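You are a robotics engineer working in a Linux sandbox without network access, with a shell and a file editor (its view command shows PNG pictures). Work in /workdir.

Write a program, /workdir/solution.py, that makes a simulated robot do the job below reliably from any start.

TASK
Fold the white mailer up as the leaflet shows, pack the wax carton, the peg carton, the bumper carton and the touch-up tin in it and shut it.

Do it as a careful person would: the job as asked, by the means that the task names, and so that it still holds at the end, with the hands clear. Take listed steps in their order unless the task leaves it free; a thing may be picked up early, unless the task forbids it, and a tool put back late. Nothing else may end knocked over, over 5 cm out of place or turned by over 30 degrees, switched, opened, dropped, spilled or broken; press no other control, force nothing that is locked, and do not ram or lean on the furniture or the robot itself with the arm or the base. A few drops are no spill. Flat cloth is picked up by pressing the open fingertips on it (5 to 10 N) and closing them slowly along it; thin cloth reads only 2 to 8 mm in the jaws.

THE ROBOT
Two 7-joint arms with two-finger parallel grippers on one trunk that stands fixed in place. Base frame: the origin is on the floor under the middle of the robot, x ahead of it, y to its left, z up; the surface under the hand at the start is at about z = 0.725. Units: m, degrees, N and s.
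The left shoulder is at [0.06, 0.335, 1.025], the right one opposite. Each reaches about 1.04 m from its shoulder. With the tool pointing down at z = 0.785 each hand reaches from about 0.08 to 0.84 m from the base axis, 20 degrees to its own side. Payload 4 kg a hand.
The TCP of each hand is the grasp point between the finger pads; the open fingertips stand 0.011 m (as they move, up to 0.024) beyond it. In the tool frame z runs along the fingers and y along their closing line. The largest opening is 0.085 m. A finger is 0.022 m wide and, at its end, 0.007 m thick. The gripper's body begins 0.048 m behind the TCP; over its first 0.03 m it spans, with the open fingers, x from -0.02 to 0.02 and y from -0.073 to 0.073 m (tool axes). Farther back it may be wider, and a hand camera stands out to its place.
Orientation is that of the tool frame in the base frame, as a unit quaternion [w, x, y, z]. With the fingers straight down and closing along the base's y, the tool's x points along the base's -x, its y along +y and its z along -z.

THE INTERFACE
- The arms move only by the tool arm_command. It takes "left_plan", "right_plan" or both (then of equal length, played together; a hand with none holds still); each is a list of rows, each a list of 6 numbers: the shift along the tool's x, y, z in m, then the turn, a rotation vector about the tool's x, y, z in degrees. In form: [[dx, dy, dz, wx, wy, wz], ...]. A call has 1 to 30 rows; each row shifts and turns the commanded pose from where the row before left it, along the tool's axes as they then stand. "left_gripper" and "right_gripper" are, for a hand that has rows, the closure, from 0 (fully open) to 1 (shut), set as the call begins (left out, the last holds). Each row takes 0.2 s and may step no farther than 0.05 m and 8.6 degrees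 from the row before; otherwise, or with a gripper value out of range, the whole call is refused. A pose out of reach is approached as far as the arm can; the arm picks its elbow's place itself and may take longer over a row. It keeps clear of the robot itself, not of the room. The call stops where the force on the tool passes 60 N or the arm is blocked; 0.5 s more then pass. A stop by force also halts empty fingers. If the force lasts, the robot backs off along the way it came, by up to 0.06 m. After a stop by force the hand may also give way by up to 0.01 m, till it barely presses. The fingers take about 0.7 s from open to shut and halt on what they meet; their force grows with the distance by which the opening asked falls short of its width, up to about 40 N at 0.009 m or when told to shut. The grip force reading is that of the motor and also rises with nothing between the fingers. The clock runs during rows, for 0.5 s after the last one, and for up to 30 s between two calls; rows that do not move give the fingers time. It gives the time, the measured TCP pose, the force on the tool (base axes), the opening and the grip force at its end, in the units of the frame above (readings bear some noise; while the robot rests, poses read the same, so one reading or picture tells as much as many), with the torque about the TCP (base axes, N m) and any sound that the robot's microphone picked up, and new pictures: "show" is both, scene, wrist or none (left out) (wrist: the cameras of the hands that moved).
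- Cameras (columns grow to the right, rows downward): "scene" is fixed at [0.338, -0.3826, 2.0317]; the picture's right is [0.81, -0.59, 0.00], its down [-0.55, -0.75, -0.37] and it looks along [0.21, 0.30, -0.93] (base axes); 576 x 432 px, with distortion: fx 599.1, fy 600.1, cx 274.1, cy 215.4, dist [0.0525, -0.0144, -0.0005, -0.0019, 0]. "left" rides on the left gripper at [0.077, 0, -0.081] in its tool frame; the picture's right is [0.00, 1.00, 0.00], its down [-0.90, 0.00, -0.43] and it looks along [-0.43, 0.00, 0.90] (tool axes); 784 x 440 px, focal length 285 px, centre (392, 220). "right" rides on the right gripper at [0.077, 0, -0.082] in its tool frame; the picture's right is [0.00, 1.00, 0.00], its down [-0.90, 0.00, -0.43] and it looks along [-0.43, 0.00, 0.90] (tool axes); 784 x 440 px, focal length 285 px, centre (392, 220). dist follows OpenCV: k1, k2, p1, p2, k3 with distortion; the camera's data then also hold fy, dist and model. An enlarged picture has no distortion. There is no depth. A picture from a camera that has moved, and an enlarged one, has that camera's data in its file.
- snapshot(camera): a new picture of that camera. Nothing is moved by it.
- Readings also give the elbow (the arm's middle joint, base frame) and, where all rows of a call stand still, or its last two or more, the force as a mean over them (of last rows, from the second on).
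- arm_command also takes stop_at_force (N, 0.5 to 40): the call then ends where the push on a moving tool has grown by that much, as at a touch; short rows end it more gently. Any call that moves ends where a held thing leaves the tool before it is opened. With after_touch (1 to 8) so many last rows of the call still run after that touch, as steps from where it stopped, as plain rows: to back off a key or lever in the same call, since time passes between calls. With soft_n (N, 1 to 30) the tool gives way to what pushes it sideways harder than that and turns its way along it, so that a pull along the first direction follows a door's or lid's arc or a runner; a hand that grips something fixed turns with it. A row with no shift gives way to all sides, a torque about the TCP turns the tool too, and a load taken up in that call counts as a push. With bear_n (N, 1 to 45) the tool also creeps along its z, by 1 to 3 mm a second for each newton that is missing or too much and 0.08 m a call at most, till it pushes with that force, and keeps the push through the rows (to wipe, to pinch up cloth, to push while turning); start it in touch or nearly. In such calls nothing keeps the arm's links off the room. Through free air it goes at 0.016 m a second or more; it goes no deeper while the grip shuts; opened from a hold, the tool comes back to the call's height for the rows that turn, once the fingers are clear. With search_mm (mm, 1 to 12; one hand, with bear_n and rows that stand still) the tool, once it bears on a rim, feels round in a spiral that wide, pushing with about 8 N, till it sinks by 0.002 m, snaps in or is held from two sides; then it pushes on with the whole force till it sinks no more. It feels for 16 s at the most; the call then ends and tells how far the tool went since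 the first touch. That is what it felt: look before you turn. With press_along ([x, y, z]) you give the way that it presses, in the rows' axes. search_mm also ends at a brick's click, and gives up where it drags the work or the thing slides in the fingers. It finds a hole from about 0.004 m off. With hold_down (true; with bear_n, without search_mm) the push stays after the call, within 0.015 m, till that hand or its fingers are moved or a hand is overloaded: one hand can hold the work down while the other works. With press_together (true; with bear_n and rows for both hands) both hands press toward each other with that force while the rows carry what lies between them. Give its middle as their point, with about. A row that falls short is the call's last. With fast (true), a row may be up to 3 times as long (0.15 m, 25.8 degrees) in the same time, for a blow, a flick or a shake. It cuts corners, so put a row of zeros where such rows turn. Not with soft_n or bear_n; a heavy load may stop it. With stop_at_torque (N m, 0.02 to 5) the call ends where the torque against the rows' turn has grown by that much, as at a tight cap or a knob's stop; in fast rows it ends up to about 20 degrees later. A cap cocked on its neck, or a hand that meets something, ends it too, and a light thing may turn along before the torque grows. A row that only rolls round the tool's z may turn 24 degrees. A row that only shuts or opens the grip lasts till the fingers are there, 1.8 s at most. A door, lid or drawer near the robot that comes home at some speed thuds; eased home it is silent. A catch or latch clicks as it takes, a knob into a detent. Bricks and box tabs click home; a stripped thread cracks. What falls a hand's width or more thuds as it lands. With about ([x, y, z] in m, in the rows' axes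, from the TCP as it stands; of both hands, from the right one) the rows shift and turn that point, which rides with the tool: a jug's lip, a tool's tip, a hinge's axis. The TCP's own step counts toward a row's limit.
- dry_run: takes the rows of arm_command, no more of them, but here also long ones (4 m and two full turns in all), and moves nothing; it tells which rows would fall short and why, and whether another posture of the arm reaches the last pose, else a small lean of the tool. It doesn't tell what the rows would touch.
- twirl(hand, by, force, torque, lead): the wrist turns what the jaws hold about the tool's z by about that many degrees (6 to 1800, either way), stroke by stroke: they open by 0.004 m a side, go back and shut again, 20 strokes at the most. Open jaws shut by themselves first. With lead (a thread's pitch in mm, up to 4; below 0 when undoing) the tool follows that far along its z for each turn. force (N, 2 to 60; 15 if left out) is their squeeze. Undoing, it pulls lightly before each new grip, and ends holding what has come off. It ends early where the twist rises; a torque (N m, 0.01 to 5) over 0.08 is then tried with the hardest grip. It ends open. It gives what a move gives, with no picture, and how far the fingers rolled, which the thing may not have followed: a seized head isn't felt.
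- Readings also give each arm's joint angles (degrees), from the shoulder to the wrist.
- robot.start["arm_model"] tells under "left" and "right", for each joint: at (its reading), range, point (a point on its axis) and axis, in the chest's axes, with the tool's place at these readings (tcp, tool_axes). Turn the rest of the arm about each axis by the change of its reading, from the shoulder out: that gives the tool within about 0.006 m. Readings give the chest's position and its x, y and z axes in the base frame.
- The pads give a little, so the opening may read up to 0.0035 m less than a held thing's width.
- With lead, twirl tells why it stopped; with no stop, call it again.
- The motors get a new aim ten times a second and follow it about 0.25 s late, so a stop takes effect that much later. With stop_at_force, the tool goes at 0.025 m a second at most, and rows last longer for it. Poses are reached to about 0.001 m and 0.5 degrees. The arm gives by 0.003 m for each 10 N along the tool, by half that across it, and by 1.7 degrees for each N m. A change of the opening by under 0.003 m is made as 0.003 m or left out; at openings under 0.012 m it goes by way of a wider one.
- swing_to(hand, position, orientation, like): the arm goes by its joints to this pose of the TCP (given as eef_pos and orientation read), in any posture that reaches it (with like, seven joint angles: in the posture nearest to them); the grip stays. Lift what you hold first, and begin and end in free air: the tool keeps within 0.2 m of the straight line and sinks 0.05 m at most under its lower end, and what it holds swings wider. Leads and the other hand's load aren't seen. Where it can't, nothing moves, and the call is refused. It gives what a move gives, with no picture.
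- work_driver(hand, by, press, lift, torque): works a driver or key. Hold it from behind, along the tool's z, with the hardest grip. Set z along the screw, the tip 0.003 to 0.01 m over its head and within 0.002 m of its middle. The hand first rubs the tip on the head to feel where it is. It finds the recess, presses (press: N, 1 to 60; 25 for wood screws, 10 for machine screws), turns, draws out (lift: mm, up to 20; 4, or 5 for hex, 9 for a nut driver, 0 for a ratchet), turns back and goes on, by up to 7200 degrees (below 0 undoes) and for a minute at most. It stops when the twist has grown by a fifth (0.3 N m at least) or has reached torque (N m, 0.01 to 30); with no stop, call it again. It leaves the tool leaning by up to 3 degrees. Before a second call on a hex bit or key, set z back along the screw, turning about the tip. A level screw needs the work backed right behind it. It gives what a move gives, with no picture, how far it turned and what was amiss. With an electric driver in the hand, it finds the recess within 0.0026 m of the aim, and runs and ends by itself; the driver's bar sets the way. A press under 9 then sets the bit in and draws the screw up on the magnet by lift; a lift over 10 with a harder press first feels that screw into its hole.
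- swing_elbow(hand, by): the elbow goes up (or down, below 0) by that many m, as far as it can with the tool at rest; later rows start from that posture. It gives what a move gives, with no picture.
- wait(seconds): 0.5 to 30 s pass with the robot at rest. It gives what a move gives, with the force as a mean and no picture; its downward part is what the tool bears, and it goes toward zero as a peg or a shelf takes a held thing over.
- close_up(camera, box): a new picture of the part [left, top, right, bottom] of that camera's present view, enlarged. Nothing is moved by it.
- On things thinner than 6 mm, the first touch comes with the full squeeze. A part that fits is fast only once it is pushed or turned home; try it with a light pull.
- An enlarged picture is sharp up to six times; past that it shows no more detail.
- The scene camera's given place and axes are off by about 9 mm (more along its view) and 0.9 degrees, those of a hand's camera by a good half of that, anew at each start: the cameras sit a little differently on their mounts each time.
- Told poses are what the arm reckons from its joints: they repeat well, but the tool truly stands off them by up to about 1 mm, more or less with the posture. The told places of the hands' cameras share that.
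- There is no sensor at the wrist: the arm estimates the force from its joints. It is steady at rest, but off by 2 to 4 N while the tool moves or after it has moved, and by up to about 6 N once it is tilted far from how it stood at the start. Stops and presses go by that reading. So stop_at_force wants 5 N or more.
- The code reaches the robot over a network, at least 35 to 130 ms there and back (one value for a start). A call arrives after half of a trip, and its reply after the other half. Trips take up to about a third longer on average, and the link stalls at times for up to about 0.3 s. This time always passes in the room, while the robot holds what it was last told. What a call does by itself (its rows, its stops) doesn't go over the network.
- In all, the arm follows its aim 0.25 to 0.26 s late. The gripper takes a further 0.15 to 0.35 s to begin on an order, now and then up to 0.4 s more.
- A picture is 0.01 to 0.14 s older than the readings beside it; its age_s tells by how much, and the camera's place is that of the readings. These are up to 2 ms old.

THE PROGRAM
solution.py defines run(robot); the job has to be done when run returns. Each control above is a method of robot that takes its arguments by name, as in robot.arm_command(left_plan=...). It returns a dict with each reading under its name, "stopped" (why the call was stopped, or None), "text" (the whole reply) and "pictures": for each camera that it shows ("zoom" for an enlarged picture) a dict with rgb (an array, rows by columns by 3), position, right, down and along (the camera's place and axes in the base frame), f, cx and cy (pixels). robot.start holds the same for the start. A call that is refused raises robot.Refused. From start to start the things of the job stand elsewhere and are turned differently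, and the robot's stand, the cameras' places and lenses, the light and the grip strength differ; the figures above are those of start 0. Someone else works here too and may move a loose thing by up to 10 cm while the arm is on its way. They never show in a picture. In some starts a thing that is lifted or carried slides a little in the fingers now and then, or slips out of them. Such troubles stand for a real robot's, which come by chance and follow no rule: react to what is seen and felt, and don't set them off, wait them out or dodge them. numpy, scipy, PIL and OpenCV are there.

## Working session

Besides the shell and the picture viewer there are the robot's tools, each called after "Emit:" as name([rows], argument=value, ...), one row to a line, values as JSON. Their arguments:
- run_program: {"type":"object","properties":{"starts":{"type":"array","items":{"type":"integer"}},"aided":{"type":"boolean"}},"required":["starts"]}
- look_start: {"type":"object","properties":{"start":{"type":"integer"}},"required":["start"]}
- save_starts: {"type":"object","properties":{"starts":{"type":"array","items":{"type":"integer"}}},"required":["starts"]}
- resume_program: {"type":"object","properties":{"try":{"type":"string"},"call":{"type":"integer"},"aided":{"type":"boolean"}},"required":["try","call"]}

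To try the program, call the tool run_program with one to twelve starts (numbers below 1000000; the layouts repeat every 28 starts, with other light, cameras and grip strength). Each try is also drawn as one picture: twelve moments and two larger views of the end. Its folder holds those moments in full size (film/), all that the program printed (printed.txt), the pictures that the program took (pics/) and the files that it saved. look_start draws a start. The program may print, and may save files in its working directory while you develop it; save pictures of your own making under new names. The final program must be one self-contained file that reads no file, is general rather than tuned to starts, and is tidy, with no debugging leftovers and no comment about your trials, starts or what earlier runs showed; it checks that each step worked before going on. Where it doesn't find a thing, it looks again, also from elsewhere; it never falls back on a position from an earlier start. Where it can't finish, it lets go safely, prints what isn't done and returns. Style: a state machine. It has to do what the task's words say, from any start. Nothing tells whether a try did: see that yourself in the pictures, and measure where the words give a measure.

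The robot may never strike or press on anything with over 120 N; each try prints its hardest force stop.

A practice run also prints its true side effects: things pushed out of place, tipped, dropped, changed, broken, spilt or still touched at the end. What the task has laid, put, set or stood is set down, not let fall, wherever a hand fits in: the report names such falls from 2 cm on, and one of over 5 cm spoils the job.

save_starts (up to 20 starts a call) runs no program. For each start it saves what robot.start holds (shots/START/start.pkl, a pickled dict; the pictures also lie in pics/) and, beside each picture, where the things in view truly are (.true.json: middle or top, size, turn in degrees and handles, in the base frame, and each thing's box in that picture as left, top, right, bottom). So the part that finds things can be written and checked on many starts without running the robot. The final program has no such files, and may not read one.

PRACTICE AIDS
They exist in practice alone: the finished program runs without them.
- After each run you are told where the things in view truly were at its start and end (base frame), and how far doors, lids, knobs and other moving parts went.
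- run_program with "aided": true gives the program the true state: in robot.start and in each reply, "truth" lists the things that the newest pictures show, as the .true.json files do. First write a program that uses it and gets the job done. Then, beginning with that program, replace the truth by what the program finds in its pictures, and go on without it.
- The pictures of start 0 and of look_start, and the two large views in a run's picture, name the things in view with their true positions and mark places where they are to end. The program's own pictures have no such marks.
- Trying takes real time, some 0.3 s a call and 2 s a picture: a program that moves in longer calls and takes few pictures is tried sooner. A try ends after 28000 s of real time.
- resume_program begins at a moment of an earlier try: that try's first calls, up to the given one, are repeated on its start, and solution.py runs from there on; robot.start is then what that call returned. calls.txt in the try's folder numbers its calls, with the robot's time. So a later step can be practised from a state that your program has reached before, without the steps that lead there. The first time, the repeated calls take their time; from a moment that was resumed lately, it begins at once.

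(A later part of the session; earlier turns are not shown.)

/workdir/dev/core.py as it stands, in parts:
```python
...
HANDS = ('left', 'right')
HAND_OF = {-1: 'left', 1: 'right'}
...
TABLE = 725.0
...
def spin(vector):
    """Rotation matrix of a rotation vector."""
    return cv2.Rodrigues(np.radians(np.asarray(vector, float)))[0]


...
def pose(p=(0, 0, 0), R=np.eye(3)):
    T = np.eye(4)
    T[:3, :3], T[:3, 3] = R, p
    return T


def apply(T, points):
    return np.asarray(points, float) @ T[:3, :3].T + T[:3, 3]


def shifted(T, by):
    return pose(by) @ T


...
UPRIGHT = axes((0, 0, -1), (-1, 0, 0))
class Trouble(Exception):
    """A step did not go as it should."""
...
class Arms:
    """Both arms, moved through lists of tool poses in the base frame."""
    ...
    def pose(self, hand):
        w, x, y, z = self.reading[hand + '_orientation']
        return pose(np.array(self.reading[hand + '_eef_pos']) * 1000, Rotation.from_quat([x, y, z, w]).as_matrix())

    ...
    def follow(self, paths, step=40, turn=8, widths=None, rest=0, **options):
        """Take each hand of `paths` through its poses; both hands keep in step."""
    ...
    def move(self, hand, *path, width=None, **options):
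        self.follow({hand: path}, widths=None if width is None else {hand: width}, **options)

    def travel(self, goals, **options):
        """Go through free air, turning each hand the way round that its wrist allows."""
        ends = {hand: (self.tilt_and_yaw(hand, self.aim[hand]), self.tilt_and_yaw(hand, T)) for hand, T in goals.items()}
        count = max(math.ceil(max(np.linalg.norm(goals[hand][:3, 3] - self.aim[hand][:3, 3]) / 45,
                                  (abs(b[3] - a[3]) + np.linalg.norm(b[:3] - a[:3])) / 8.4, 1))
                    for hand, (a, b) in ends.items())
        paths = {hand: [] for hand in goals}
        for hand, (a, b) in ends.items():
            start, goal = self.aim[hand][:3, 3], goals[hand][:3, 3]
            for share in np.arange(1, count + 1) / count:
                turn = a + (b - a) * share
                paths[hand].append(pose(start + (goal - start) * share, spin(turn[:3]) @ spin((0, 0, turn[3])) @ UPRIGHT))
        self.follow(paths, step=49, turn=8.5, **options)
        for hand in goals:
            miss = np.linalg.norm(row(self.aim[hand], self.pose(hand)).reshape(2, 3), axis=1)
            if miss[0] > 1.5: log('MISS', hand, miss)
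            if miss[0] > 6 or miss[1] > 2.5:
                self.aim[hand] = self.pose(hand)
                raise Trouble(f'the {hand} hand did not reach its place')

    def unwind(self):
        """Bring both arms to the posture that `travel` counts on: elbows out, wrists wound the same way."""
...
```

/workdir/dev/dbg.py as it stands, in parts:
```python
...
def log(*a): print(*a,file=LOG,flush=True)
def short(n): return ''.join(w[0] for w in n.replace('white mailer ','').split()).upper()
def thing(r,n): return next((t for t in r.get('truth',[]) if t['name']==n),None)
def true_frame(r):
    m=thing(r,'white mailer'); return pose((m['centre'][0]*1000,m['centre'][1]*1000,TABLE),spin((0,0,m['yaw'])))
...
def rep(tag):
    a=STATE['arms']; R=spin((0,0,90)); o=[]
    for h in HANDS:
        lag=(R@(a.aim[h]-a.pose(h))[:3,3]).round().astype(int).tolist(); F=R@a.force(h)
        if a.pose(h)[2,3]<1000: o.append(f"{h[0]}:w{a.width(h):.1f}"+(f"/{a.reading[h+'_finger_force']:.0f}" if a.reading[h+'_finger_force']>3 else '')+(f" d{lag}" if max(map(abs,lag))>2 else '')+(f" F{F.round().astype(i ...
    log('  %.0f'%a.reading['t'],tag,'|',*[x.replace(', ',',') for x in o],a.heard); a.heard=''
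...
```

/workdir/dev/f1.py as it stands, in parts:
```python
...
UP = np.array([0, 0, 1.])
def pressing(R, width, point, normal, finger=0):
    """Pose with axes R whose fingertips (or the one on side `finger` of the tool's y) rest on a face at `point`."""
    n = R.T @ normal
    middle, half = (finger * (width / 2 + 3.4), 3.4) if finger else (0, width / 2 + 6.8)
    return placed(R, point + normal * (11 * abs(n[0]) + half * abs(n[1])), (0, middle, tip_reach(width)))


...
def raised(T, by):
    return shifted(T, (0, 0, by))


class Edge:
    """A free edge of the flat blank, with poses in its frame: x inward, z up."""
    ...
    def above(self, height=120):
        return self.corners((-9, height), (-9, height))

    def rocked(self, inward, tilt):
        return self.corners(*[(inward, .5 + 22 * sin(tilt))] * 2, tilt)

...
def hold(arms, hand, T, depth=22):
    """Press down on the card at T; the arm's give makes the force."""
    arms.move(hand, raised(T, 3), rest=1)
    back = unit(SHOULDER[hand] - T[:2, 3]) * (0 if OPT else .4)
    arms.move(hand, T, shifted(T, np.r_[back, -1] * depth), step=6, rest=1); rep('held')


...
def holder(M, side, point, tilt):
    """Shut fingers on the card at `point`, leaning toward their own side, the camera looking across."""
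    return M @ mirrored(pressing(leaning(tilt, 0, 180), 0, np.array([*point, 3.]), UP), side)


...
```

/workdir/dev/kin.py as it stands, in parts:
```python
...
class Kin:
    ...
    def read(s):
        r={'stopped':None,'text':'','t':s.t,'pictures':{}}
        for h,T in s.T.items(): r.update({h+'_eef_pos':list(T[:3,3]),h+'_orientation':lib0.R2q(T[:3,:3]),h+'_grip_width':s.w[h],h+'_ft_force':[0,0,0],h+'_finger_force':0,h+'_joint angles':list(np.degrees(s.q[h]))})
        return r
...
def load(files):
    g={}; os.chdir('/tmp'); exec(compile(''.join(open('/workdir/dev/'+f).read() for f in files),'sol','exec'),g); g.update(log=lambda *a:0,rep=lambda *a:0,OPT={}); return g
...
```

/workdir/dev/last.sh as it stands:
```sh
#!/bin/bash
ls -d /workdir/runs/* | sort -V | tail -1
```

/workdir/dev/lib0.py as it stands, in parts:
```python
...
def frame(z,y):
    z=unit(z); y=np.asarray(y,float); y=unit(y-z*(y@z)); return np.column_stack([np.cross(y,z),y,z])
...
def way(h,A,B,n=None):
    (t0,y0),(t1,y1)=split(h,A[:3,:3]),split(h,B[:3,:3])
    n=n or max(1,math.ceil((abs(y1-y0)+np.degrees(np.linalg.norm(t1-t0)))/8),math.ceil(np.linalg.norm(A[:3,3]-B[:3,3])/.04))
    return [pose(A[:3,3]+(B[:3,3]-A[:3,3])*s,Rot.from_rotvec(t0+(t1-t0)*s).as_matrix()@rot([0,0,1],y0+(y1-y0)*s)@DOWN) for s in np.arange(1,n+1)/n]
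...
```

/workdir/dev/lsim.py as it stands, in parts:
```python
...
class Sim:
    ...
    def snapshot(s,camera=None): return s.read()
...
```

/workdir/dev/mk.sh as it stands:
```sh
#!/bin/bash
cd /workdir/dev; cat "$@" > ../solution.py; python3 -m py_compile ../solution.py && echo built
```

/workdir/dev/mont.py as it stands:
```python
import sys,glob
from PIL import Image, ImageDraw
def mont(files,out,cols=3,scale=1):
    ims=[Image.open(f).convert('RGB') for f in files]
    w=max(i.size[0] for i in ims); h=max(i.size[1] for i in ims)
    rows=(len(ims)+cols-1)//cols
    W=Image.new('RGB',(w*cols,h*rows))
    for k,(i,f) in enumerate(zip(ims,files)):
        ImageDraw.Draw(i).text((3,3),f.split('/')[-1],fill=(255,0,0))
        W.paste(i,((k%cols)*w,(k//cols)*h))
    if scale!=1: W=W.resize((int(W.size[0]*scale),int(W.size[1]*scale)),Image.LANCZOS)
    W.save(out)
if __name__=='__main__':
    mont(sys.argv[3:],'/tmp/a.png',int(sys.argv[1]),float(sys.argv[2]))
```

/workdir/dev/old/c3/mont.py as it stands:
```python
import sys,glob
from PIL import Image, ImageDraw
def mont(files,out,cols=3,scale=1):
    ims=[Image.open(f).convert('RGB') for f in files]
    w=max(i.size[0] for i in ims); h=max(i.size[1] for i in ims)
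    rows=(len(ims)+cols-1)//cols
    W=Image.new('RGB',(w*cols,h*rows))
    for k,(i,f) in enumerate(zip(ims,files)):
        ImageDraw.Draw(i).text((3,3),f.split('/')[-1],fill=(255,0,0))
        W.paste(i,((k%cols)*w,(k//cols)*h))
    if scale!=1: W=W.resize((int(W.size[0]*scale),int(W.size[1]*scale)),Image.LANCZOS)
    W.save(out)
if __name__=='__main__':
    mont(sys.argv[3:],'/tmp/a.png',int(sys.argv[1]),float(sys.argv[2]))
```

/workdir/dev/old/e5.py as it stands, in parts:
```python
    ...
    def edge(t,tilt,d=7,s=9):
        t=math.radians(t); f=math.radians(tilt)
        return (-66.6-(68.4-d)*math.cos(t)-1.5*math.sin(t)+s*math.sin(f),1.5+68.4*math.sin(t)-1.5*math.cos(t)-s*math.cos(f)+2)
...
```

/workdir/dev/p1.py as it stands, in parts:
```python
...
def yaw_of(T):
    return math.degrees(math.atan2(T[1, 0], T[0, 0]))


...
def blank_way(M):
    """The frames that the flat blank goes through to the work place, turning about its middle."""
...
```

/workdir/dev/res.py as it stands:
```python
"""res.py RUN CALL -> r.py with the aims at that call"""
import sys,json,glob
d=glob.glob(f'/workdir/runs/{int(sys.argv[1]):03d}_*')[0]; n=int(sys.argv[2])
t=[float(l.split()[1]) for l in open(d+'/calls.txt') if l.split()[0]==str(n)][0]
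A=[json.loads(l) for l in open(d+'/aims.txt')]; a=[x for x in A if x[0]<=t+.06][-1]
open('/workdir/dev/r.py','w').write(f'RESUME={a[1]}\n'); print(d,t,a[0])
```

```bash
cd /workdir/runs; cat 041_start8/log.txt | cut -c1-150; tail -n +9 041_start3/log.txt| cut -c1-150 | head -50; grep -h reach 041_*/trace.txt | cut -c1-260 | head -20
```

```text
== survey 1
20 LOOK 689.0 -15.0 62.0 
== park wax carton 1
  27 grip (40, 180, 8, 0) | l:w39.2/12 
  28 up | l:w39.2/12 
  34 down | l:w39.2/12 
== slide the blank 1
  44 on | l:w0.0/16 d[0,0,-9] F[-3,-6,16] r:w0.0/16 d[0,0,-9] F[2,-4,13] 
  47 there | l:w0.0/16 d[2,0,-9] F[-4,-5,15] r:w0.0/16 d[0,-6,-9] F[1,7,12] 
MISS left [1.7 0.3]
   moved white mailer [0.648, -0.071, 0.727] 29.0
   moved wax carton [0.526, 0.37, 0.733] 0.0
58 LOOK 648.0 -71.0 29.0 
== slide the blank 2
  63 on | l:w0.0/16 d[0,0,-9] F[-1,-4,14] r:w0.0/16 d[0,1,-9] F[2,-5,14] 
  66 there | l:w0.0/16 d[0,0,-9] F[-2,-6,16] r:w0.0/16 d[-1,-7,-9] F[4,9,12] 
MISS right [1.8 0.2]
   moved white mailer [0.628, -0.088, 0.727] 12.0
MISS left [1.7 0.1]
MISS right [1.7 0.1]
77 LOOK 628.0 -88.0 12.0 
== slide the blank 3
  83 on | l:w0.0/16 d[2,0,-9] F[-3,-5,16] r:w0.0/16 d[-1,0,-9] F[0,-3,11] 
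  86 there | l:w0.0/16 d[0,0,-9] F[0,-8,12] r:w0.0/16 d[-1,-6,-9] F[4,8,12] 
MISS right [2.6 0.2]
   moved white mailer [0.607, -0.091, 0.727] -8.0
MISS left [1.8 0.2]
MISS right [2.4 0.1]
97 LOOK 607.0 -91.0 -8.0 
== slide the blank 4
MISS left [2.5 0.3]
MISS right [3.3 0.2]
  105 on | l:w0.0/16 d[1,-1,-9] F[-3,-5,12] r:w0.0/16 d[-1,0,-9] F[0,-4,12] 
  108 there | l:w0.0/16 d[-1,1,-9] F[-1,-8,14] r:w0.0/16 d[-2,-5,-9] F[2,6,10] 
MISS left [1.8 0.2]
MISS right [3.1 0.3]
   moved white mailer [0.586, -0.081, 0.727] -23.0
MISS left [1.6 0.2]
MISS right [2.6 0.1]
119 LOOK 586.0 -81.0 -23.0 
== slide the blank 5
MISS left [3.2 0.1]
MISS right [2.3 0.3]
  125 on | l:w0.0/15 d[1,0,-9] F[-2,-3,13] r:w0.0/16 d[-1,0,-9] F[0,-6,10] 
  128 there | l:w0.0/16 d[-1,1,-9] F[0,-5,12] r:w0.0/16 d[-1,-5,-9] F[2,6,10] 
MISS left [3.5 0.3]
MISS right [3.3 0.1]
   moved white mailer [0.561, -0.067, 0.727] -39.0
MISS left [2.9 0.3]
MISS right [2.6 0.2]
139 LOOK 561.0 -67.0 -39.0 
== slide the blank 6
MISS left [2.1 0.2]
MISS right [2.5 0.3]
  145 on | l:w0.0/16 d[1,-1,-9] F[0,-5,13] r:w0.0/16 d[-1,-1,-9] F[1,-2,9] 
  148 there | l:w0.0/16 d[0,0,-9] F[0,-7,8] r:w0.0/16 d[-2,-5,-9] F[3,4,9] 
MISS left [3.6 0.1]
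MISS right [3.6 0.5]
   moved white mailer [0.521, -0.02, 0.727] -78.0
MISS left [3.8 0.2]
MISS right [3.6 0.2]
159 LOOK 521.0 -20.0 -78.0 
== slide the blank 7
  53 grip (45, 0, 8, 0) | l:w40.8 d[0,0,-5] F[-4,0,8] 
  55 up | l:w40.0 
!! TROUBLE the peg carton is not in the fingers
== trouble 1
   moved peg carton [0.807, 0.254, 0.735] 108.0
71 LOOK 614.0 -44.0 -81.0 
== park peg carton 2
  79 grip (45, 180, -28, 0) | l:w44.0/23 
  80 up | l:w44.0/22 
  86 down | l:w44.0/22 
== slide the blank 1
  97 on | l:w0.0/26 d[0,-1,-10] F[-4,-3,13] r:w0.0/26 d[1,0,-9] F[3,-6,13] 
  100 there | l:w0.0/26 d[-3,-6,-9] F[1,7,13] r:w0.0/26 d[-1,-7,-9] F[5,5,12] 
   moved white mailer [0.514, -0.006, 0.727] -89.0
   moved peg carton [0.749, 0.29, 0.735] -180.0
MISS left [1.7 0.1]
111 LOOK 514.0 -6.0 -89.0 
== slide the blank 2
MISS left [1.6 0.1]
  117 on | l:w0.0/26 d[-1,0,-9] F[-3,-3,14] r:w0.0/26 d[0,0,-9] F[4,-5,15] 
  118 there | l:w0.0/26 d[-4,-5,-9] F[-1,4,11] r:w0.0/26 d[-2,-6,-9] F[6,5,12] 
MISS left [1.6 0.2]
MISS right [1.9 0.1]
   moved white mailer [0.506, -0.002, 0.727] -90.0
MISS left [1.6 0.2]
129 LOOK 506.0 -2.0 -90.0 
== lift wing 1
MISS left [3.1 0.2]
  137 held | l:w0.0/26 d[-3,-9,-26] F[-2,3,27] r:w26.5 
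  140 table | l:w0.0/26 d[-3,-9,-26] F[-2,3,27] r:w26.5 
  141 bite | l:w0.0/26 d[-3,-9,-26] F[-2,3,27] r:w26.0 d[-5,0,-2] F[6,0,0] 
  145 edge | l:w0.0/25 d[-3,-9,-26] F[-2,3,27] r:w26.5 d[-4,0,-1] 
  151 wing | l:w0.0/26 d[-3,-9,-26] F[-2,3,27] r:w26.5 
161 LOOK 506.0 -2.0 -90.0 
== lift wing 2
MISS left [2.1 0.3]
MISS right [2.9 0.2]
  169 held | l:w0.0/26 d[-3,-9,-26] F[-4,1,27] r:w25.5 d[0,0,-3] 
  173 table | l:w0.0/26 d[-3,-9,-26] F[-3,1,26] r:w25.5 
  175 bite | l:w0.0/26 d[-3,-9,-26] F[-3,1,26] r:w25.5 
  178 edge | l:w0.0/26 d[-3,-9,-26] F[-4,1,27] r:w25.5 
  184 wing | l:w0.0/26 d[-3,-9,-26] F[-3,1,27] r:w25.5 
MISS left [1.9 0.2]
MISS left [2.3 0.3]
193 LOOK 506.0 -2.0 -90.0 
== lift wing 3
MISS left [2.4 0.2]
MISS right [1.6 0.3]
  200 held | l:w0.0/26 d[-3,-9,-26] F[-1,2,28] r:w26.0 
  203 table | l:w0.0/26 d[-3,-9,-26] F[-1,2,27] r:w26.0 
```

```bash
cd /workdir/dev; cat > dat.py <<'EOF'
import pickle,glob,json,numpy as np,cv2,os
def recs(d,pics=True):
    R=[];f=open(d+'/data.pk','rb')
    while True:
        try: R.append(pickle.load(f))
        except EOFError: break
    if pics:
        S={}
        for p in glob.glob(d+'/pics/*.png'):
            im=cv2.imread(p); S[int(im.astype(int).sum())]=(p,im[:,:,::-1].copy())
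        for r in R: r['file'],r['pic']['rgb']=S.get(r['sum'],(None,None))
    return R
EOF
python3 - <<'EOF'
import dat,json,numpy as np
from scipy.spatial.transform import Rotation as Rot
np.set_printoptions(precision=2,suppress=True,linewidth=150)
for d in ('041_start8','041_start3'):
    d='/workdir/runs/'+d; A=[json.loads(l) for l in open(d+'/aims.txt')]
    for r in dat.recs(d,False):
        if r['camera']!='left' or r['tag']=='side': continue
        a=[x for x in A if x[0]<=r['t']+.01][-1][1]; o=[]
        for h in ('left','right'):
            T=np.array(a[h]); P=r['tool'][h]; o+=[(P-T)[:3,3],np.degrees(Rot.from_matrix(P[:3,:3]@T[:3,:3].T).as_rotvec())]
        print(round(r['t']),r['tag'][:6],*o)
EOF
sed -n 1,12p ../runs/041_start8/trace.txt | cut -c1-200
```

```text
6 survey [-0.14  0.07  0.02] [-0.07 -0.31  0.04] [-0.04  0.33  0.42] [ 0.2   0.04 -0.11]
9 survey [-0.1  -0.35 -0.63] [ 0.25  0.16 -0.03] [ 0.4  -0.05 -0.83] [0.16 0.06 0.1 ]
13 survey [-0.33 -0.39  0.09] [-0.16  0.07  0.  ] [ 0.27  0.19 -0.21] [0.04 0.18 0.02]
20 look [-0.22 -0.97  0.49] [-0.02  0.01  0.16] [-0.16  0.49  0.49] [-0.06 -0.07 -0.19]
23 find w [ 0.26 -0.16 -0.58] [-0.25  0.34  0.01] [-0.16  0.19  0.39] [ 0.05 -0.08 -0.18]
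58 look [ 0.48 -0.27  0.79] [ 0.26 -0.19 -0.23] [-0.36  0.49  0.79] [-0.19 -0.06 -0.2 ]
77 look [0.48 0.33 1.59] [ 0.1  -0.01  0.07] [-0.46  0.49  1.59] [-0.09  0.03 -0.06]
97 look [0.88 0.83 1.29] [-0.11  0.07 -0.1 ] [-0.06 -0.41  2.39] [-0.11  0.01  0.06]
119 look [0.58 0.63 1.39] [ 0.12 -0.15 -0.02] [-0.06 -0.21  2.59] [-0.11  0.01  0.06]
139 look [0.38 0.53 2.79] [0.2  0.12 0.17] [-0.26 -0.31  2.59] [ 0.01 -0.03  0.18]
159 look [0.58 1.13 3.59] [ 0.21 -0.01  0.08] [ 0.04 -1.11  3.39] [-0.01 -0.02  0.18]
6 survey [-0.34 -0.33  0.32] [-0.06  0.02 -0.1 ] [-0.34  0.93  0.42] [ 0.08  0.03 -0.01]
9 survey [ 0.5  -0.35 -0.63] [-0.18  0.24 -0.05] [ 0.4  -0.25 -0.33] [ 0.18 -0.05 -0.18]
12 survey [-0.43  0.01 -0.61] [-0.16  0.05 -0.11] [-0.03  0.29  0.49] [-0.07  0.11 -0.22]
20 look [-0.12 -0.07  0.69] [-0.11 -0.04 -0.07] [-0.16  0.19  0.09] [ 0.04 -0.1  -0.07]
25 find w [-0.89  0.34 -0.58] [0.3  0.12 0.16] [-0.16 -0.01 -0.11] [ 0.14 -0.22 -0.07]
49 find p [-0.78  0.03 -0.08] [0.3  0.07 0.4 ] [-0.16 -0.01 -0.11] [ 0.14 -0.22 -0.07]
71 look [-0.02 -1.37  0.29] [-0.01 -0.13  0.07] [ 0.04 -0.11  0.09] [ 0.03 -0.01  0.07]
75 find p [-0.09  0.42  0.39] [-0.08 -0.08  0.21] [ 0.14 -0.11  0.29] [ 0.04  0.01 -0.05]
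111 look [-0.32 -1.57  0.59] [-0.01  0.1   0.03] [-0.06  0.59  0.89] [-0.06 -0.07 -0.19]
129 look [-0.22 -1.17  1.09] [ 0.21 -0.01  0.08] [0.34 0.19 1.19] [-0.22 -0.1   0.02]
161 look [ 0.08 -0.87  0.39] [0.17 0.17 0.39] [ 0.34 -0.81  0.79] [ 0.13 -0.13  0.06]
193 look [ 0.28 -0.07  2.29] [ 0.13 -0.28 -0.11] [ 0.24 -0.51  1.09] [-0.01 -0.02  0.18]
223 look [0.18 0.13 1.99] [ 0.01 -0.37  0.01] [ 0.04 -0.81  1.59] [-0.14 -0.15  0.26]
1 1.4 swing l[-22,16,-41,91,11,77,160] r[-37,39,-81,90,38,84,134]
2 3.9 swing l[-22,16,-41,91,11,77,160] r[-22,17,-41,91,11,77,159]
3 5.5 arm_c l[-22,9,-44,76,1,82,158] r[-23,9,-45,75,1,82,158] left joints allow a turn about the tool's z of: [20.0, -340.0] right joints allow a turn about the tool's z of: [340.0, -20.0]
6 9.2 arm_c l[-9,36,-25,65,-10,77,80] r[-9,36,-26,65,-9,77,81] left joints allow a turn about the tool's z of: [130.0, -280.0] right joints allow a turn about the tool's z of: [280.0, -130.0]
9 12.6 arm_c l[7,39,-4,52,-17,88,-9] r[7,39,-4,52,-17,88,-9] left joints allow a turn about the tool's z of: [200.0, -180.0] right joints allow a turn about the tool's z of: [180.0, -200.0]
12 16.6 arm_c l[-46,28,-36,103,-37,62,128] r[-46,26,-36,106,-39,60,129] left joints allow a turn about the tool's z of: [150.0, -320.0] right joints allow a turn about the tool's z of: [320.0, -150.0]
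15 20.2 arm_c l[-35,4,-54,98,-15,59,165] r[-35,2,-53,99,-16,59,164] left joints allow a turn about the tool's z of: [10.0, -340.0] right joints allow a turn about the tool's z of: [340.0, -10.0]
18 22.9 arm_c l[-18,54,-43,78,39,55,171] left joints allow a turn about the tool's z of: [10.0, -360.0]
20 24.8 arm_c l[-16,60,-39,81,44,46,167] left joints allow a turn about the tool's z of: [20.0, -360.0]
21 27.0 arm_c l[-16,60,-39,81,44,46,167] left joints allow a turn about the tool's z of: [20.0, -360.0]
22 28.4 arm_c l[-18,56,-41,80,42,51,169] left joints allow a turn about the tool's z of: [20.0, -360.0]
23 30.7 arm_c l[-29,42,-34,110,42,33,148] left joints allow a turn about the tool's z of: [50.0, -360.0]
```

```bash
cd /workdir/dev; python3 - <<'EOF'
import kin,json,numpy as np
g=kin.load(['core.py','f1.py','p1.py']); globals().update({k:v for k,v in g.items() if not k.startswith('__')})
np.set_printoptions(precision=0,suppress=True,linewidth=150)
S=[(689,-15,62),(648,-71,29),(628,-88,12),(607,-91,-8),(586,-81,-23),(561,-67,-39),(521,-20,-78)]
F=lambda s:pose((*s[:2],TABLE),spin((0,0,s[2])))
for a,b in zip(S,S[1:]):
    M=F(a); way,turn=blank_way(M); stages=max(1,math.ceil(abs(turn)/55)); way=way[:math.ceil((len(way)-1)/stages)+1]; mid=way[len(way)//2]
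    o=[]
    for side in(-1,1):
        p=apply(np.linalg.inv(mid),apply(mid,(0,40,3))-(0,side*130,0)); o+=[p[:2],'cmd',(apply(way[-1],p)-apply(M,p))[:2],'got',(apply(F(b),p)-apply(M,p))[:2],'|']
    print(round(yaw_of(way[-1])),b[2],*o)
EOF
grep -n "" ../runs/041_start3/calls.txt | sed -n 72,86p; sed -n 24,36p ../runs/041_start8/calls.txt
```

```text
8 29 [ 70. 150.] cmd [ 56. -31.] got [ 47. -23.] | [-70. -70.] cmd [-181.  -41.] got [-97. -57.] |
-14 12 [ 11. 170.] cmd [40. -4.] got [28. -3.] | [-11. -90.] cmd [-152.  -12.] got [-46. -23.] |
-42 -8 [-39. 164.] cmd [51. 16.] got [35. 13.] | [ 39. -84.] cmd [-185.    6.] got [-50. -18.] |
-52 -23 [-70. 150.] cmd [39. 23.] got [22. 17.] | [ 70. -70.] cmd [-155.   15.] got [-43.  -3.] |
-57 -39 [-88. 136.] cmd [30. 20.] got [20. 15.] | [ 88. -56.] cmd [-122.   14.] got [-51.   1.] |
-91 -78 [-120.   90.] cmd [71. 40.] got [60. 38.] | [120. -10.] cmd [-157.   31.] got [-112.   11.] |
72:72 120.8 s arm_command
73:73 122.0 s arm_command
74:74 125.2 s arm_command
75:75 125.3 s snapshot
76:76 125.4 s snapshot
77:77 128.8 s arm_command
78:78 128.9 s snapshot
79:79 129.0 s snapshot
80:80 133.4 s arm_command
81:81 135.1 s arm_command
82:82 137.2 s arm_command
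83:83 138.6 s arm_command
84:84 139.6 s arm_command
85:85 141.0 s arm_command
86:86 145.0 s arm_command
24 32.5 s arm_command
25 33.9 s arm_command
26 35.8 s arm_command
27 37.0 s arm_command
28 38.2 s arm_command
29 41.1 s arm_command
30 42.3 s arm_command
31 43.7 s arm_command
32 46.9 s arm_command
33 49.1 s arm_command
34 50.3 s arm_command
35 53.9 s arm_command
36 54.0 s snapshot
```

View /workdir/runs/041_start8/film.png

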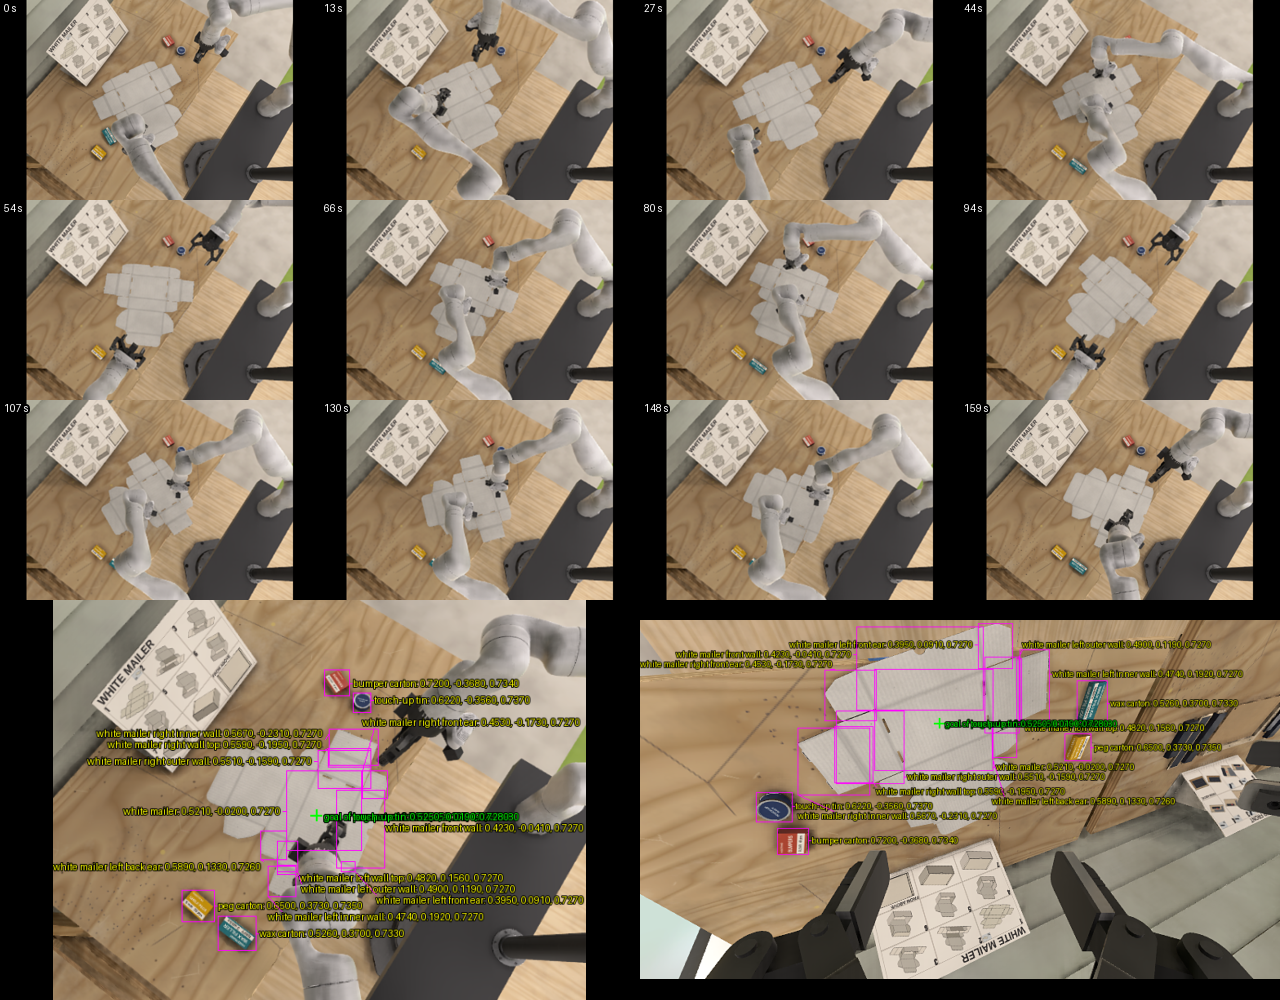

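```bash
cd /workdir/dev; python3 - <<'EOF'
def sub(f,a,b,n=1):
    s=open(f).read(); assert a in s,(f,a); open(f,'w').write(s.replace(a,b) if n==0 else s.replace(a,b,n))
sub('core.py',"""                raise Trouble(f'the {hand} hand did not reach its place')
""","""                raise Trouble(f'the {hand} hand did not reach its place')
            self.aim[hand] = shifted(self.aim[hand], (self.pose(hand) - self.aim[hand])[:3, 3] / 2)
""")
EOF
cat > t1.py <<'EOF'

def truth(arms):
    r=arms.robot.snapshot(camera='scene'); return true_frame(r),{short(t['name']):t['now'] for t in r['truth'] if 'now' in t}
def trial(arms,turn,pivot,depth,r=130,width=0,dstep=5,centre=(0,40),lean=0,shift=(0,0,0)):
    M,_=truth(arms); c=apply(M,(*centre,3)); P=c+(0,pivot,0); n=math.ceil(abs(turn)/dstep)
    way=[pose(P+np.multiply(shift,s),spin((0,0,turn*s)))@pose(-P)@M for s in np.linspace(0,1,n+1)]; mid=way[n//2]
    G={HAND_OF[s]:np.linalg.inv(mid)@pressing(spin((s*lean,0,0))@spin((0,0,-s*40))@UPRIGHT,width,apply(mid,(*centre,3))-(0,s*r,0),UP) for s in(-1,1)}
    at=lambda fr,h:{k:[raised(F@g,h if np.isscalar(h) else h[k=='right']) for F in fr] for k,g in G.items()}
    arms.travel({h:p[0] for h,p in at([M],30).items()},widths={h:width for h in HANDS}); arms.follow(at([M],3),rest=1)
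    d=tuple(-x for x in depth); arms.follow(at([M],d),step=5,rest=1); rep('on'); arms.follow(at(way,d),rest=1); rep('there'); arms.follow(at(way[-1:],1),step=2); arms.follow(at(way[-1:],30))
    N,_=truth(arms); log('TRIAL',turn,pivot,depth,r,width,dstep,lean,'got %.0f'%yaw_of(np.linalg.inv(M)@N),'slip',*[(N@g-way[-1]@g)[:2,3].round() for g in G.values()])
def run(robot):
    try:
        arms=Arms(robot)
        trial(arms,-40,0,(9,9)); trial(arms,40,0,(9,9),dstep=1.5)
        trial(arms,-40,0,(4,4)); trial(arms,40,0,(20,20))
        trial(arms,-40,130,(3,14)); trial(arms,40,130,(3,14))
        trial(arms,-40,0,(9,9),width=50); trial(arms,40,0,(9,9),lean=15)
    except Exception as e: log('EXC',repr(e))
EOF
python3 res.py 41 79 >/dev/null; python3 - <<'EOF'
import json
d='/workdir/runs/041_start3'; t=129.0
A=[json.loads(l) for l in open(d+'/aims.txt')]; a=[x for x in A if x[0]<=t+.06][-1]; print(a[0])
EOF
./mk.sh core.py dbg.py f1.py f2.py p1.py t1.py
```

```text
128.8
built
```

Emit:
resume_program(try="041_start3", call=79, aided=true)

```text
start 3: the program ran to its end; ended at 209 s after 66 calls; force stops 0; side effects: none; picture: runs/042_start3/film.png
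truly, at the start (base frame, m): white mailer middle [0.614, -0.044, 0.726], turned -81.0 degrees; wax carton middle [0.604, 0.351, 0.733], turned -59.0 degrees; white mailer inside top [0.617, -0.044, 0.728], turned -81.0 degrees; peg carton middle [0.747, 0.235, 0.735], turned 112.0 degrees; bumper carton middle [0.722, -0.409, 0.734], turned -55.0 degrees; touch-up tin middle [0.545, -0.345, 0.737], turned -153.0 degrees; white mailer left inner wall middle [0.579, 0.17, 0.726], turned to 0.0 degrees (shut 90.0, open 0.0); white mailer left wall top middle [0.585, 0.133, 0.726], turned to 0.0 degrees (shut 90.0, open 0.0); white mailer left front ear middle [0.494, 0.073, 0.726], turned to -0.0 degrees (shut 90.0, open 0.0); white mailer left outer wall middle [0.591, 0.096, 0.726], turned to 0.0 degrees (shut 90.0, open 0.0); white mailer right inner wall middle [0.648, -0.258, 0.726], turned to 0.0 degrees (shut 90.0, open 0.0); white mailer right front ear middle [0.537, -0.193, 0.726], turned to -0.0 degrees (shut 90.0, open 0.0); white mailer right wall top middle [0.643, -0.222, 0.726], turned to 0.0 degrees (shut 90.0, open 0.0); white mailer left back ear middle [0.69, 0.105, 0.726], turned to 0.0 degrees (shut 90.0, open 0.0); white mailer right outer wall middle [0.636, -0.185, 0.726], turned to 0.0 degrees (shut 90.0, open 0.0); white mailer front wall middle [0.515, -0.06, 0.726], turned to 0.0 degrees (shut 90.0, open 0.0)
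truly, at the end (base frame, m): white mailer middle [0.536, 0.038, 0.727], turned -80.0 degrees; wax carton middle [0.598, 0.37, 0.733], turned -179.0 degrees; white mailer inside top [0.54, 0.039, 0.728], turned -80.0 degrees; peg carton middle [0.749, 0.29, 0.735], turned -180.0 degrees; bumper carton middle [0.722, -0.409, 0.734], turned -55.0 degrees; white mailer left outer wall middle [0.512, 0.179, 0.727], turned to -0.0 degrees (shut 90.0, open 0.0); white mailer right back ear middle [0.656, -0.078, 0.727], turned to 0.0 degrees (shut 90.0, open 0.0); white mailer left wall top middle [0.505, 0.216, 0.727], turned to 0.2 degrees (shut 90.0, open 0.0); white mailer right outer wall middle [0.56, -0.102, 0.727], turned to 0.0 degrees (shut 90.0, open 0.0); white mailer right wall top middle [0.566, -0.139, 0.727], turned to 0.2 degrees (shut 90.0, open 0.0); white mailer left back ear middle [0.611, 0.188, 0.727], turned to 0.1 degrees (shut 90.0, open 0.0); white mailer left inner wall middle [0.499, 0.252, 0.727], turned to 0.1 degrees (shut 90.0, open 0.0); white mailer right inner wall middle [0.572, -0.175, 0.727], turned to 0.2 degrees (shut 90.0, open 0.0); white mailer left front ear middle [0.415, 0.155, 0.727], turned to 0.0 degrees (shut 90.0, open 0.0); white mailer right lid wing middle [0.754, -0.049, 0.727], turned to 0.0 degrees (shut 90.0, open 0.0); white mailer back wall middle [0.635, 0.055, 0.727], turned to -0.0 degrees (shut 90.0, open 0.0)
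truly, parts that move: white mailer left inner wall turns from 90 (shut) to 0 (open) degrees: 0 at the start, 0 to 0.1 on the way, 0.1 at the end; white mailer left wall top turns from 90 (shut) to 0 (open) degrees: 0 at the start, 0 to 0.3 on the way, 0.2 at the end; white mailer left front ear turns from 90 (shut) to 0 (open) degrees: -0 at the start, -0 to 0.1 on the way, 0 at the end; white mailer left outer wall turns from 90 (shut) to 0 (open) degrees: 0 at the start, 0 to 0 on the way, -0 at the end; white mailer right inner wall turns from 90 (shut) to 0 (open) degrees: 0 at the start, 0 to 0.2 on the way, 0.2 at the end; white mailer right front ear turns from 90 (shut) to 0 (open) degrees: -0 at the start, -0 to -0 on the way, 0 at the end; white mailer right wall top turns from 90 (shut) to 0 (open) degrees: 0 at the start, 0 to 0.3 on the way, 0.2 at the end; white mailer left back ear turns from 90 (shut) to 0 (open) degrees: 0 at the start, 0 to 0.1 on the way, 0.1 at the end
```

```bash
cd /workdir/dev; cat $(./last.sh)/log.txt | cut -c1-150
```

```text
MISS right [1.8 0.4]
  134 on | l:w0.0/26 d[0,-1,-9] F[-6,-2,19] r:w0.0/26 d[1,0,-9] F[3,-4,14] 
  137 there | l:w0.0/26 d[-1,0,-9] F[-4,-5,14] r:w0.0/26 d[1,-6,-9] F[2,6,12] 
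TRIAL -40 0 (9, 9) 130 0 5 0 got -33 slip [-10.   4.] [21. -5.]
  143 on | l:w0.0/26 d[0,0,-9] F[-4,-2,14] r:w0.0/26 d[0,0,-9] F[3,-5,16] 
  149 there | l:w0.0/26 d[0,-7,-9] F[-6,6,13] r:w0.0/26 d[1,2,-9] F[4,-5,13] 
TRIAL 40 0 (9, 9) 130 0 1.5 0 got 35 slip [12.  3.] [-9. -4.]
  155 on | l:w0.0/26 d[0,-1,-4] F[-3,-2,9] r:w0.0/26 d[0,1,-4] F[4,-1,7] 
  158 there | l:w0.0/26 d[-1,-1,-4] F[-3,-1,9] r:w0.0/25 d[1,-3,-4] 
TRIAL -40 0 (4, 4) 130 0 5 0 got -27 slip [-19.   6.] [38. -8.]
MISS left [1.6 0.3]
  163 on | l:w0.0/25 d[0,-1,-20] F[-7,-10,33] r:w0.0/26 d[0,0,-20] F[7,-10,36] 
  166 there | l:w0.0/26 d[0,-15,-20] F[-6,13,29] r:w0.0/26 d[1,1,-19] F[6,-16,31] 
TRIAL 40 0 (20, 20) 130 0 5 0 got 33 slip [19.  1.] [-12.  -8.]
  173 on | l:w0.0/26 d[0,0,-3] r:w0.0/26 d[0,0,-14] F[5,-10,22] 
  176 there | l:w0.0/26 d[-1,0,-3] r:w0.0/26 d[-1,-11,-14] F[6,7,24] 
TRIAL -40 130 (3, 14) 130 0 5 0 got -32 slip [-6.  1.] [29. -9.]
  182 on | l:w0.0/26 d[0,0,-3] r:w0.0/25 d[-1,0,-13] F[8,-8,30] 
  185 there | l:w0.0/26 d[-2,-2,-3] F[-1,2,5] r:w0.0/26 d[0,0,-14] F[7,-10,20] 
TRIAL 40 130 (3, 14) 130 0 5 0 got 33 slip [ 6. -4.] [-25. -13.]
  192 on | l:w51.2/5 d[0,-1,-9] F[-4,-1,18] r:w50.8/4 d[1,-1,-9] F[3,-4,13] 
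STOP stopped in row 8 (left hand): the held thing left the tool; the commanded pose i
  196 there | l:w51.2/4 d[0,0,-9] F[-4,-6,16] r:w51.2/4 d[-1,-7,-8] F[3,6,13] 
STOP stopped in row 5 (right hand): the held thing left the tool; the commanded pose 
TRIAL -40 0 (9, 9) 130 50 5 0 got -31 slip [-11.  12.] [28.  1.]
  204 on | l:w0.0/26 d[0,0,-8] F[-4,-4,12] r:w0.0/26 d[0,0,-7] F[3,-4,13] 
  206 there | l:w0.0/26 d[1,-6,-8] F[-4,6,11] r:w0.0/26 d[-1,0,-8] F[4,-6,10] 
TRIAL 40 0 (9, 9) 130 0 5 15 got 32 slip [18.  4.] [-19.  -6.]
```

```bash
cd /workdir/dev; cat > t1.py <<'EOF'

def ang(arms,hand,name):
    r=arms.robot.snapshot(camera=hand); t=thing(r,'white mailer '+name); return t and t['now']
def pick(arms,hand,edge,bite,name,tag):
    at=edge.corners; o=[]
    def note(): 
        d=edge.frame[:3,:3].T@(arms.aim[hand]-arms.pose(hand))[:3,3]; o.append(f"{ang(arms,hand,name)}({d[0]:.1f},{d[2]:.1f})")
    arms.move(hand, at((-7, 4), (-11, 5)), rest=1)
    arms.move(hand, at((-7, -1.5), (-11, 1)), rest=1); note()
    arms.move(hand, at((bite, -1.5), (bite - 4, 1)), step=4, turn=6, rest=1); note()
    arms.move(hand, at((bite, 5.5), (bite - 4, .5)), step=3, turn=4); note()
    arms.move(hand, at((bite, 5.5), (bite, 0)), at((bite - 3, 5.5), (bite, 0)), step=3, turn=4); note()
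    arms.move(hand, at((bite - 2, 2.5), (bite, 2.5), 7), edge.rocked(bite + 1, 14), step=3, turn=4); note()
    arms.move(hand, edge.rocked(-10, 14),step=6); arms.move(hand,at((-10,8),(-10,8)))
    log(tag,*o)
def run(robot):
    try:
        arms=Arms(robot); M=true_frame(robot.snapshot(camera='scene')); log(M[:3,3],yaw_of(M))
        H = holder(M, -1, (55, 190), 30); E=lambda sw,dz,dx:Edge(raised(M,dz), (156.6+dx, 215), 180, 26, sw)
        arms.travel({'left': raised(H, 150), 'right': E(True,0,0).above()}, widths={'left': 0, 'right': 26})
        hold(arms, 'left', H, 26)
        for sw,dz,dx in ((1,0,0),(0,0,0),(1,1,0),(0,1,0),(1,-1,0),(1,0,-2),(1,0,2)):
            pick(arms,'right',E(sw,dz,dx),5,'right lid wing',(sw,dz,dx))
    except Exception as e: log('EXC',repr(e))
EOF
./mk.sh core.py dbg.py f1.py f2.py p1.py t1.py
```

```text
built
```

Emit:
resume_program(try="041_start3", call=79, aided=true)

```text
start 3: the program ran to its end; ended at 216 s after 95 calls; force stops 0; side effects: kit box lid is still touched; picture: runs/043_start3/film.png
truly, at the start (base frame, m): white mailer middle [0.614, -0.044, 0.726], turned -81.0 degrees; wax carton middle [0.604, 0.351, 0.733], turned -59.0 degrees; white mailer inside top [0.617, -0.044, 0.728], turned -81.0 degrees; peg carton middle [0.747, 0.235, 0.735], turned 112.0 degrees; bumper carton middle [0.722, -0.409, 0.734], turned -55.0 degrees; touch-up tin middle [0.545, -0.345, 0.737], turned -153.0 degrees; white mailer left inner wall middle [0.579, 0.17, 0.726], turned to 0.0 degrees (shut 90.0, open 0.0); white mailer left wall top middle [0.585, 0.133, 0.726], turned to 0.0 degrees (shut 90.0, open 0.0); white mailer left front ear middle [0.494, 0.073, 0.726], turned to -0.0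 degrees (shut 90.0, open 0.0); white mailer left outer wall middle [0.591, 0.096, 0.726], turned to 0.0 degrees (shut 90.0, open 0.0); white mailer right inner wall middle [0.648, -0.258, 0.726], turned to 0.0 degrees (shut 90.0, open 0.0); white mailer right front ear middle [0.537, -0.193, 0.726], turned to -0.0 degrees (shut 90.0, open 0.0); white mailer right wall top middle [0.643, -0.222, 0.726], turned to 0.0 degrees (shut 90.0, open 0.0); white mailer left back ear middle [0.69, 0.105, 0.726], turned to 0.0 degrees (shut 90.0, open 0.0); white mailer right outer wall middle [0.636, -0.185, 0.726], turned to 0.0 degrees (shut 90.0, open 0.0); white mailer front wall middle [0.515, -0.06, 0.726], turned to 0.0 degrees (shut 90.0, open 0.0)
truly, at the end (base frame, m): white mailer middle [0.506, -0.002, 0.727], turned -90.0 degrees; wax carton middle [0.598, 0.37, 0.733], turned -179.0 degrees; white mailer inside top [0.51, -0.002, 0.728], turned -90.0 degrees; peg carton middle [0.749, 0.29, 0.735], turned -180.0 degrees; bumper carton middle [0.722, -0.409, 0.734], turned -55.0 degrees; touch-up tin middle [0.545, -0.345, 0.737], turned -153.0 degrees; white mailer left lid wing middle [0.707, 0.12, 0.727], turned to 0.1 degrees (shut 90.0, open 0.0); white mailer right lid wing middle [0.707, -0.125, 0.727], turned to 0.6 degrees (shut 90.0, open 0.0); white mailer lid middle [0.706, -0.002, 0.726], turned to 0.0 degrees (shut 90.0, open 0.0); white mailer back wall middle [0.607, -0.002, 0.726], turned to -0.0 degrees (shut 90.0, open 0.0); white mailer left back ear middle [0.606, 0.133, 0.727], turned to 0.1 degrees (shut 90.0, open 0.0); white mailer right back ear middle [0.606, -0.137, 0.727], turned to 0.0 degrees (shut 90.0, open 0.0); white mailer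 tuck flap middle [0.801, -0.003, 0.727], turned to 0.0 degrees (shut 90.0, open 0.0); white mailer left outer wall middle [0.507, 0.14, 0.727], turned to 0.0 degrees (shut 90.0, open 0.0); white mailer right wall top middle [0.506, -0.182, 0.727], turned to 0.1 degrees (shut 90.0, open 0.0); white mailer right outer wall middle [0.506, -0.145, 0.727], turned to -0.0 degrees (shut 90.0, open 0.0)
truly, parts that move: white mailer left inner wall turns from 90 (shut) to 0 (open) degrees: 0 at the start, 0 to 0 on the way, 0 at the end; white mailer left wall top turns from 90 (shut) to 0 (open) degrees: 0 at the start, 0 to 0.1 on the way, 0.1 at the end; white mailer left front ear turns from 90 (shut) to 0 (open) degrees: -0 at the start, -0 to -0 on the way, 0 at the end; white mailer left outer wall turns from 90 (shut) to 0 (open) degrees: 0 at the start, 0 to 0 on the way, 0 at the end; white mailer right inner wall turns from 90 (shut) to 0 (open) degrees: 0 at the start, 0 to 0 on the way, 0 at the end; white mailer right front ear turns from 90 (shut) to 0 (open) degrees: -0 at the start, -0 to -0 on the way, 0 at the end; white mailer right wall top turns from 90 (shut) to 0 (open) degrees: 0 at the start, 0 to 0.1 on the way, 0.1 at the end; white mailer left back ear turns from 90 (shut) to 0 (open) degrees: 0 at the start, 0 to 0.1 on the way, 0.1 at the end
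```

```bash
cd /workdir/dev; cat $(./last.sh)/log.txt | cut -c1-150
```

```text
[506.  -2. 725.] -90.0
MISS left [1.9 0.3]
MISS right [1.6 0.3]
  137 held | l:w0.0/25 d[-4,-9,-26] F[-1,0,31] r:w26.5 
(1, 0, 0) 0.0(-1.1,-1.8) -0.0(4.6,-1.6) 5.2(4.5,-0.1) 5.7(4.4,-0.5) 10.4(3.5,0.3)
(0, 0, 0) 0.6(-1.5,-1.9) 0.5(4.7,-1.9) 5.6(3.9,-0.1) 5.8(4.1,-0.5) 10.3(3.3,-0.0)
(1, 1, 0) 0.6(-2.0,-0.7) 0.5(4.4,-1.0) 5.6(4.1,0.9) 6.1(4.0,0.6) 10.9(2.8,0.9)
(0, 1, 0) 0.6(-1.3,-0.8) 0.5(4.3,-0.9) 5.6(3.8,1.0) 6.0(4.0,0.5) 10.4(3.1,1.1)
(1, -1, 0) 0.5(-1.0,-2.8) 0.5(4.4,-2.9) 5.6(4.0,-1.1) 5.9(4.0,-1.5) 10.5(3.2,-0.7)
(1, 0, -2) 0.6(-0.7,-1.7) 0.6(6.0,-2.0) 5.6(5.7,0.0) 6.2(5.6,-0.3) 11.0(4.7,0.1)
(1, 0, 2) 0.6(-1.6,-1.9) 0.6(2.4,-1.7) 5.4(2.0,0.1) 4.4(2.1,-0.5) 8.9(1.7,0.3)
```

```bash
cd /workdir/dev; python3 - <<'EOF'
import dat
for r in dat.recs('/workdir/runs/041_start3',False)[-12:-4]:
    print(round(r['t']),r['tag'],r['camera'],len(r['truth']),[(t['name'][13:],t['now']) for t in r['truth'] if 'wing' in t['name']])
print(r['truth'][-1])
EOF
cd ../runs/041_start3/pics; python3 ../../../dev/mont.py 2 1 $(ls *.png | tail -4)
```

```text
157 side left 16 []
157 side right 16 []
161 look left 16 []
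161 look right 16 []
189 side left 16 []
189 side right 16 []
193 look left 16 []
193 look right 16 []
{'name': 'white mailer left back ear', 'centre': [0.606, 0.133, 0.727], 'handles': [[0.602, 0.157, 0.727]], 'moves': 'turns', 'axis': [1.0, 0.0, 0.0], 'pivot': [0.607, 0.103, 0.727], 'now': 0.1, 'shut_open': [90.0, 0.0]}
```

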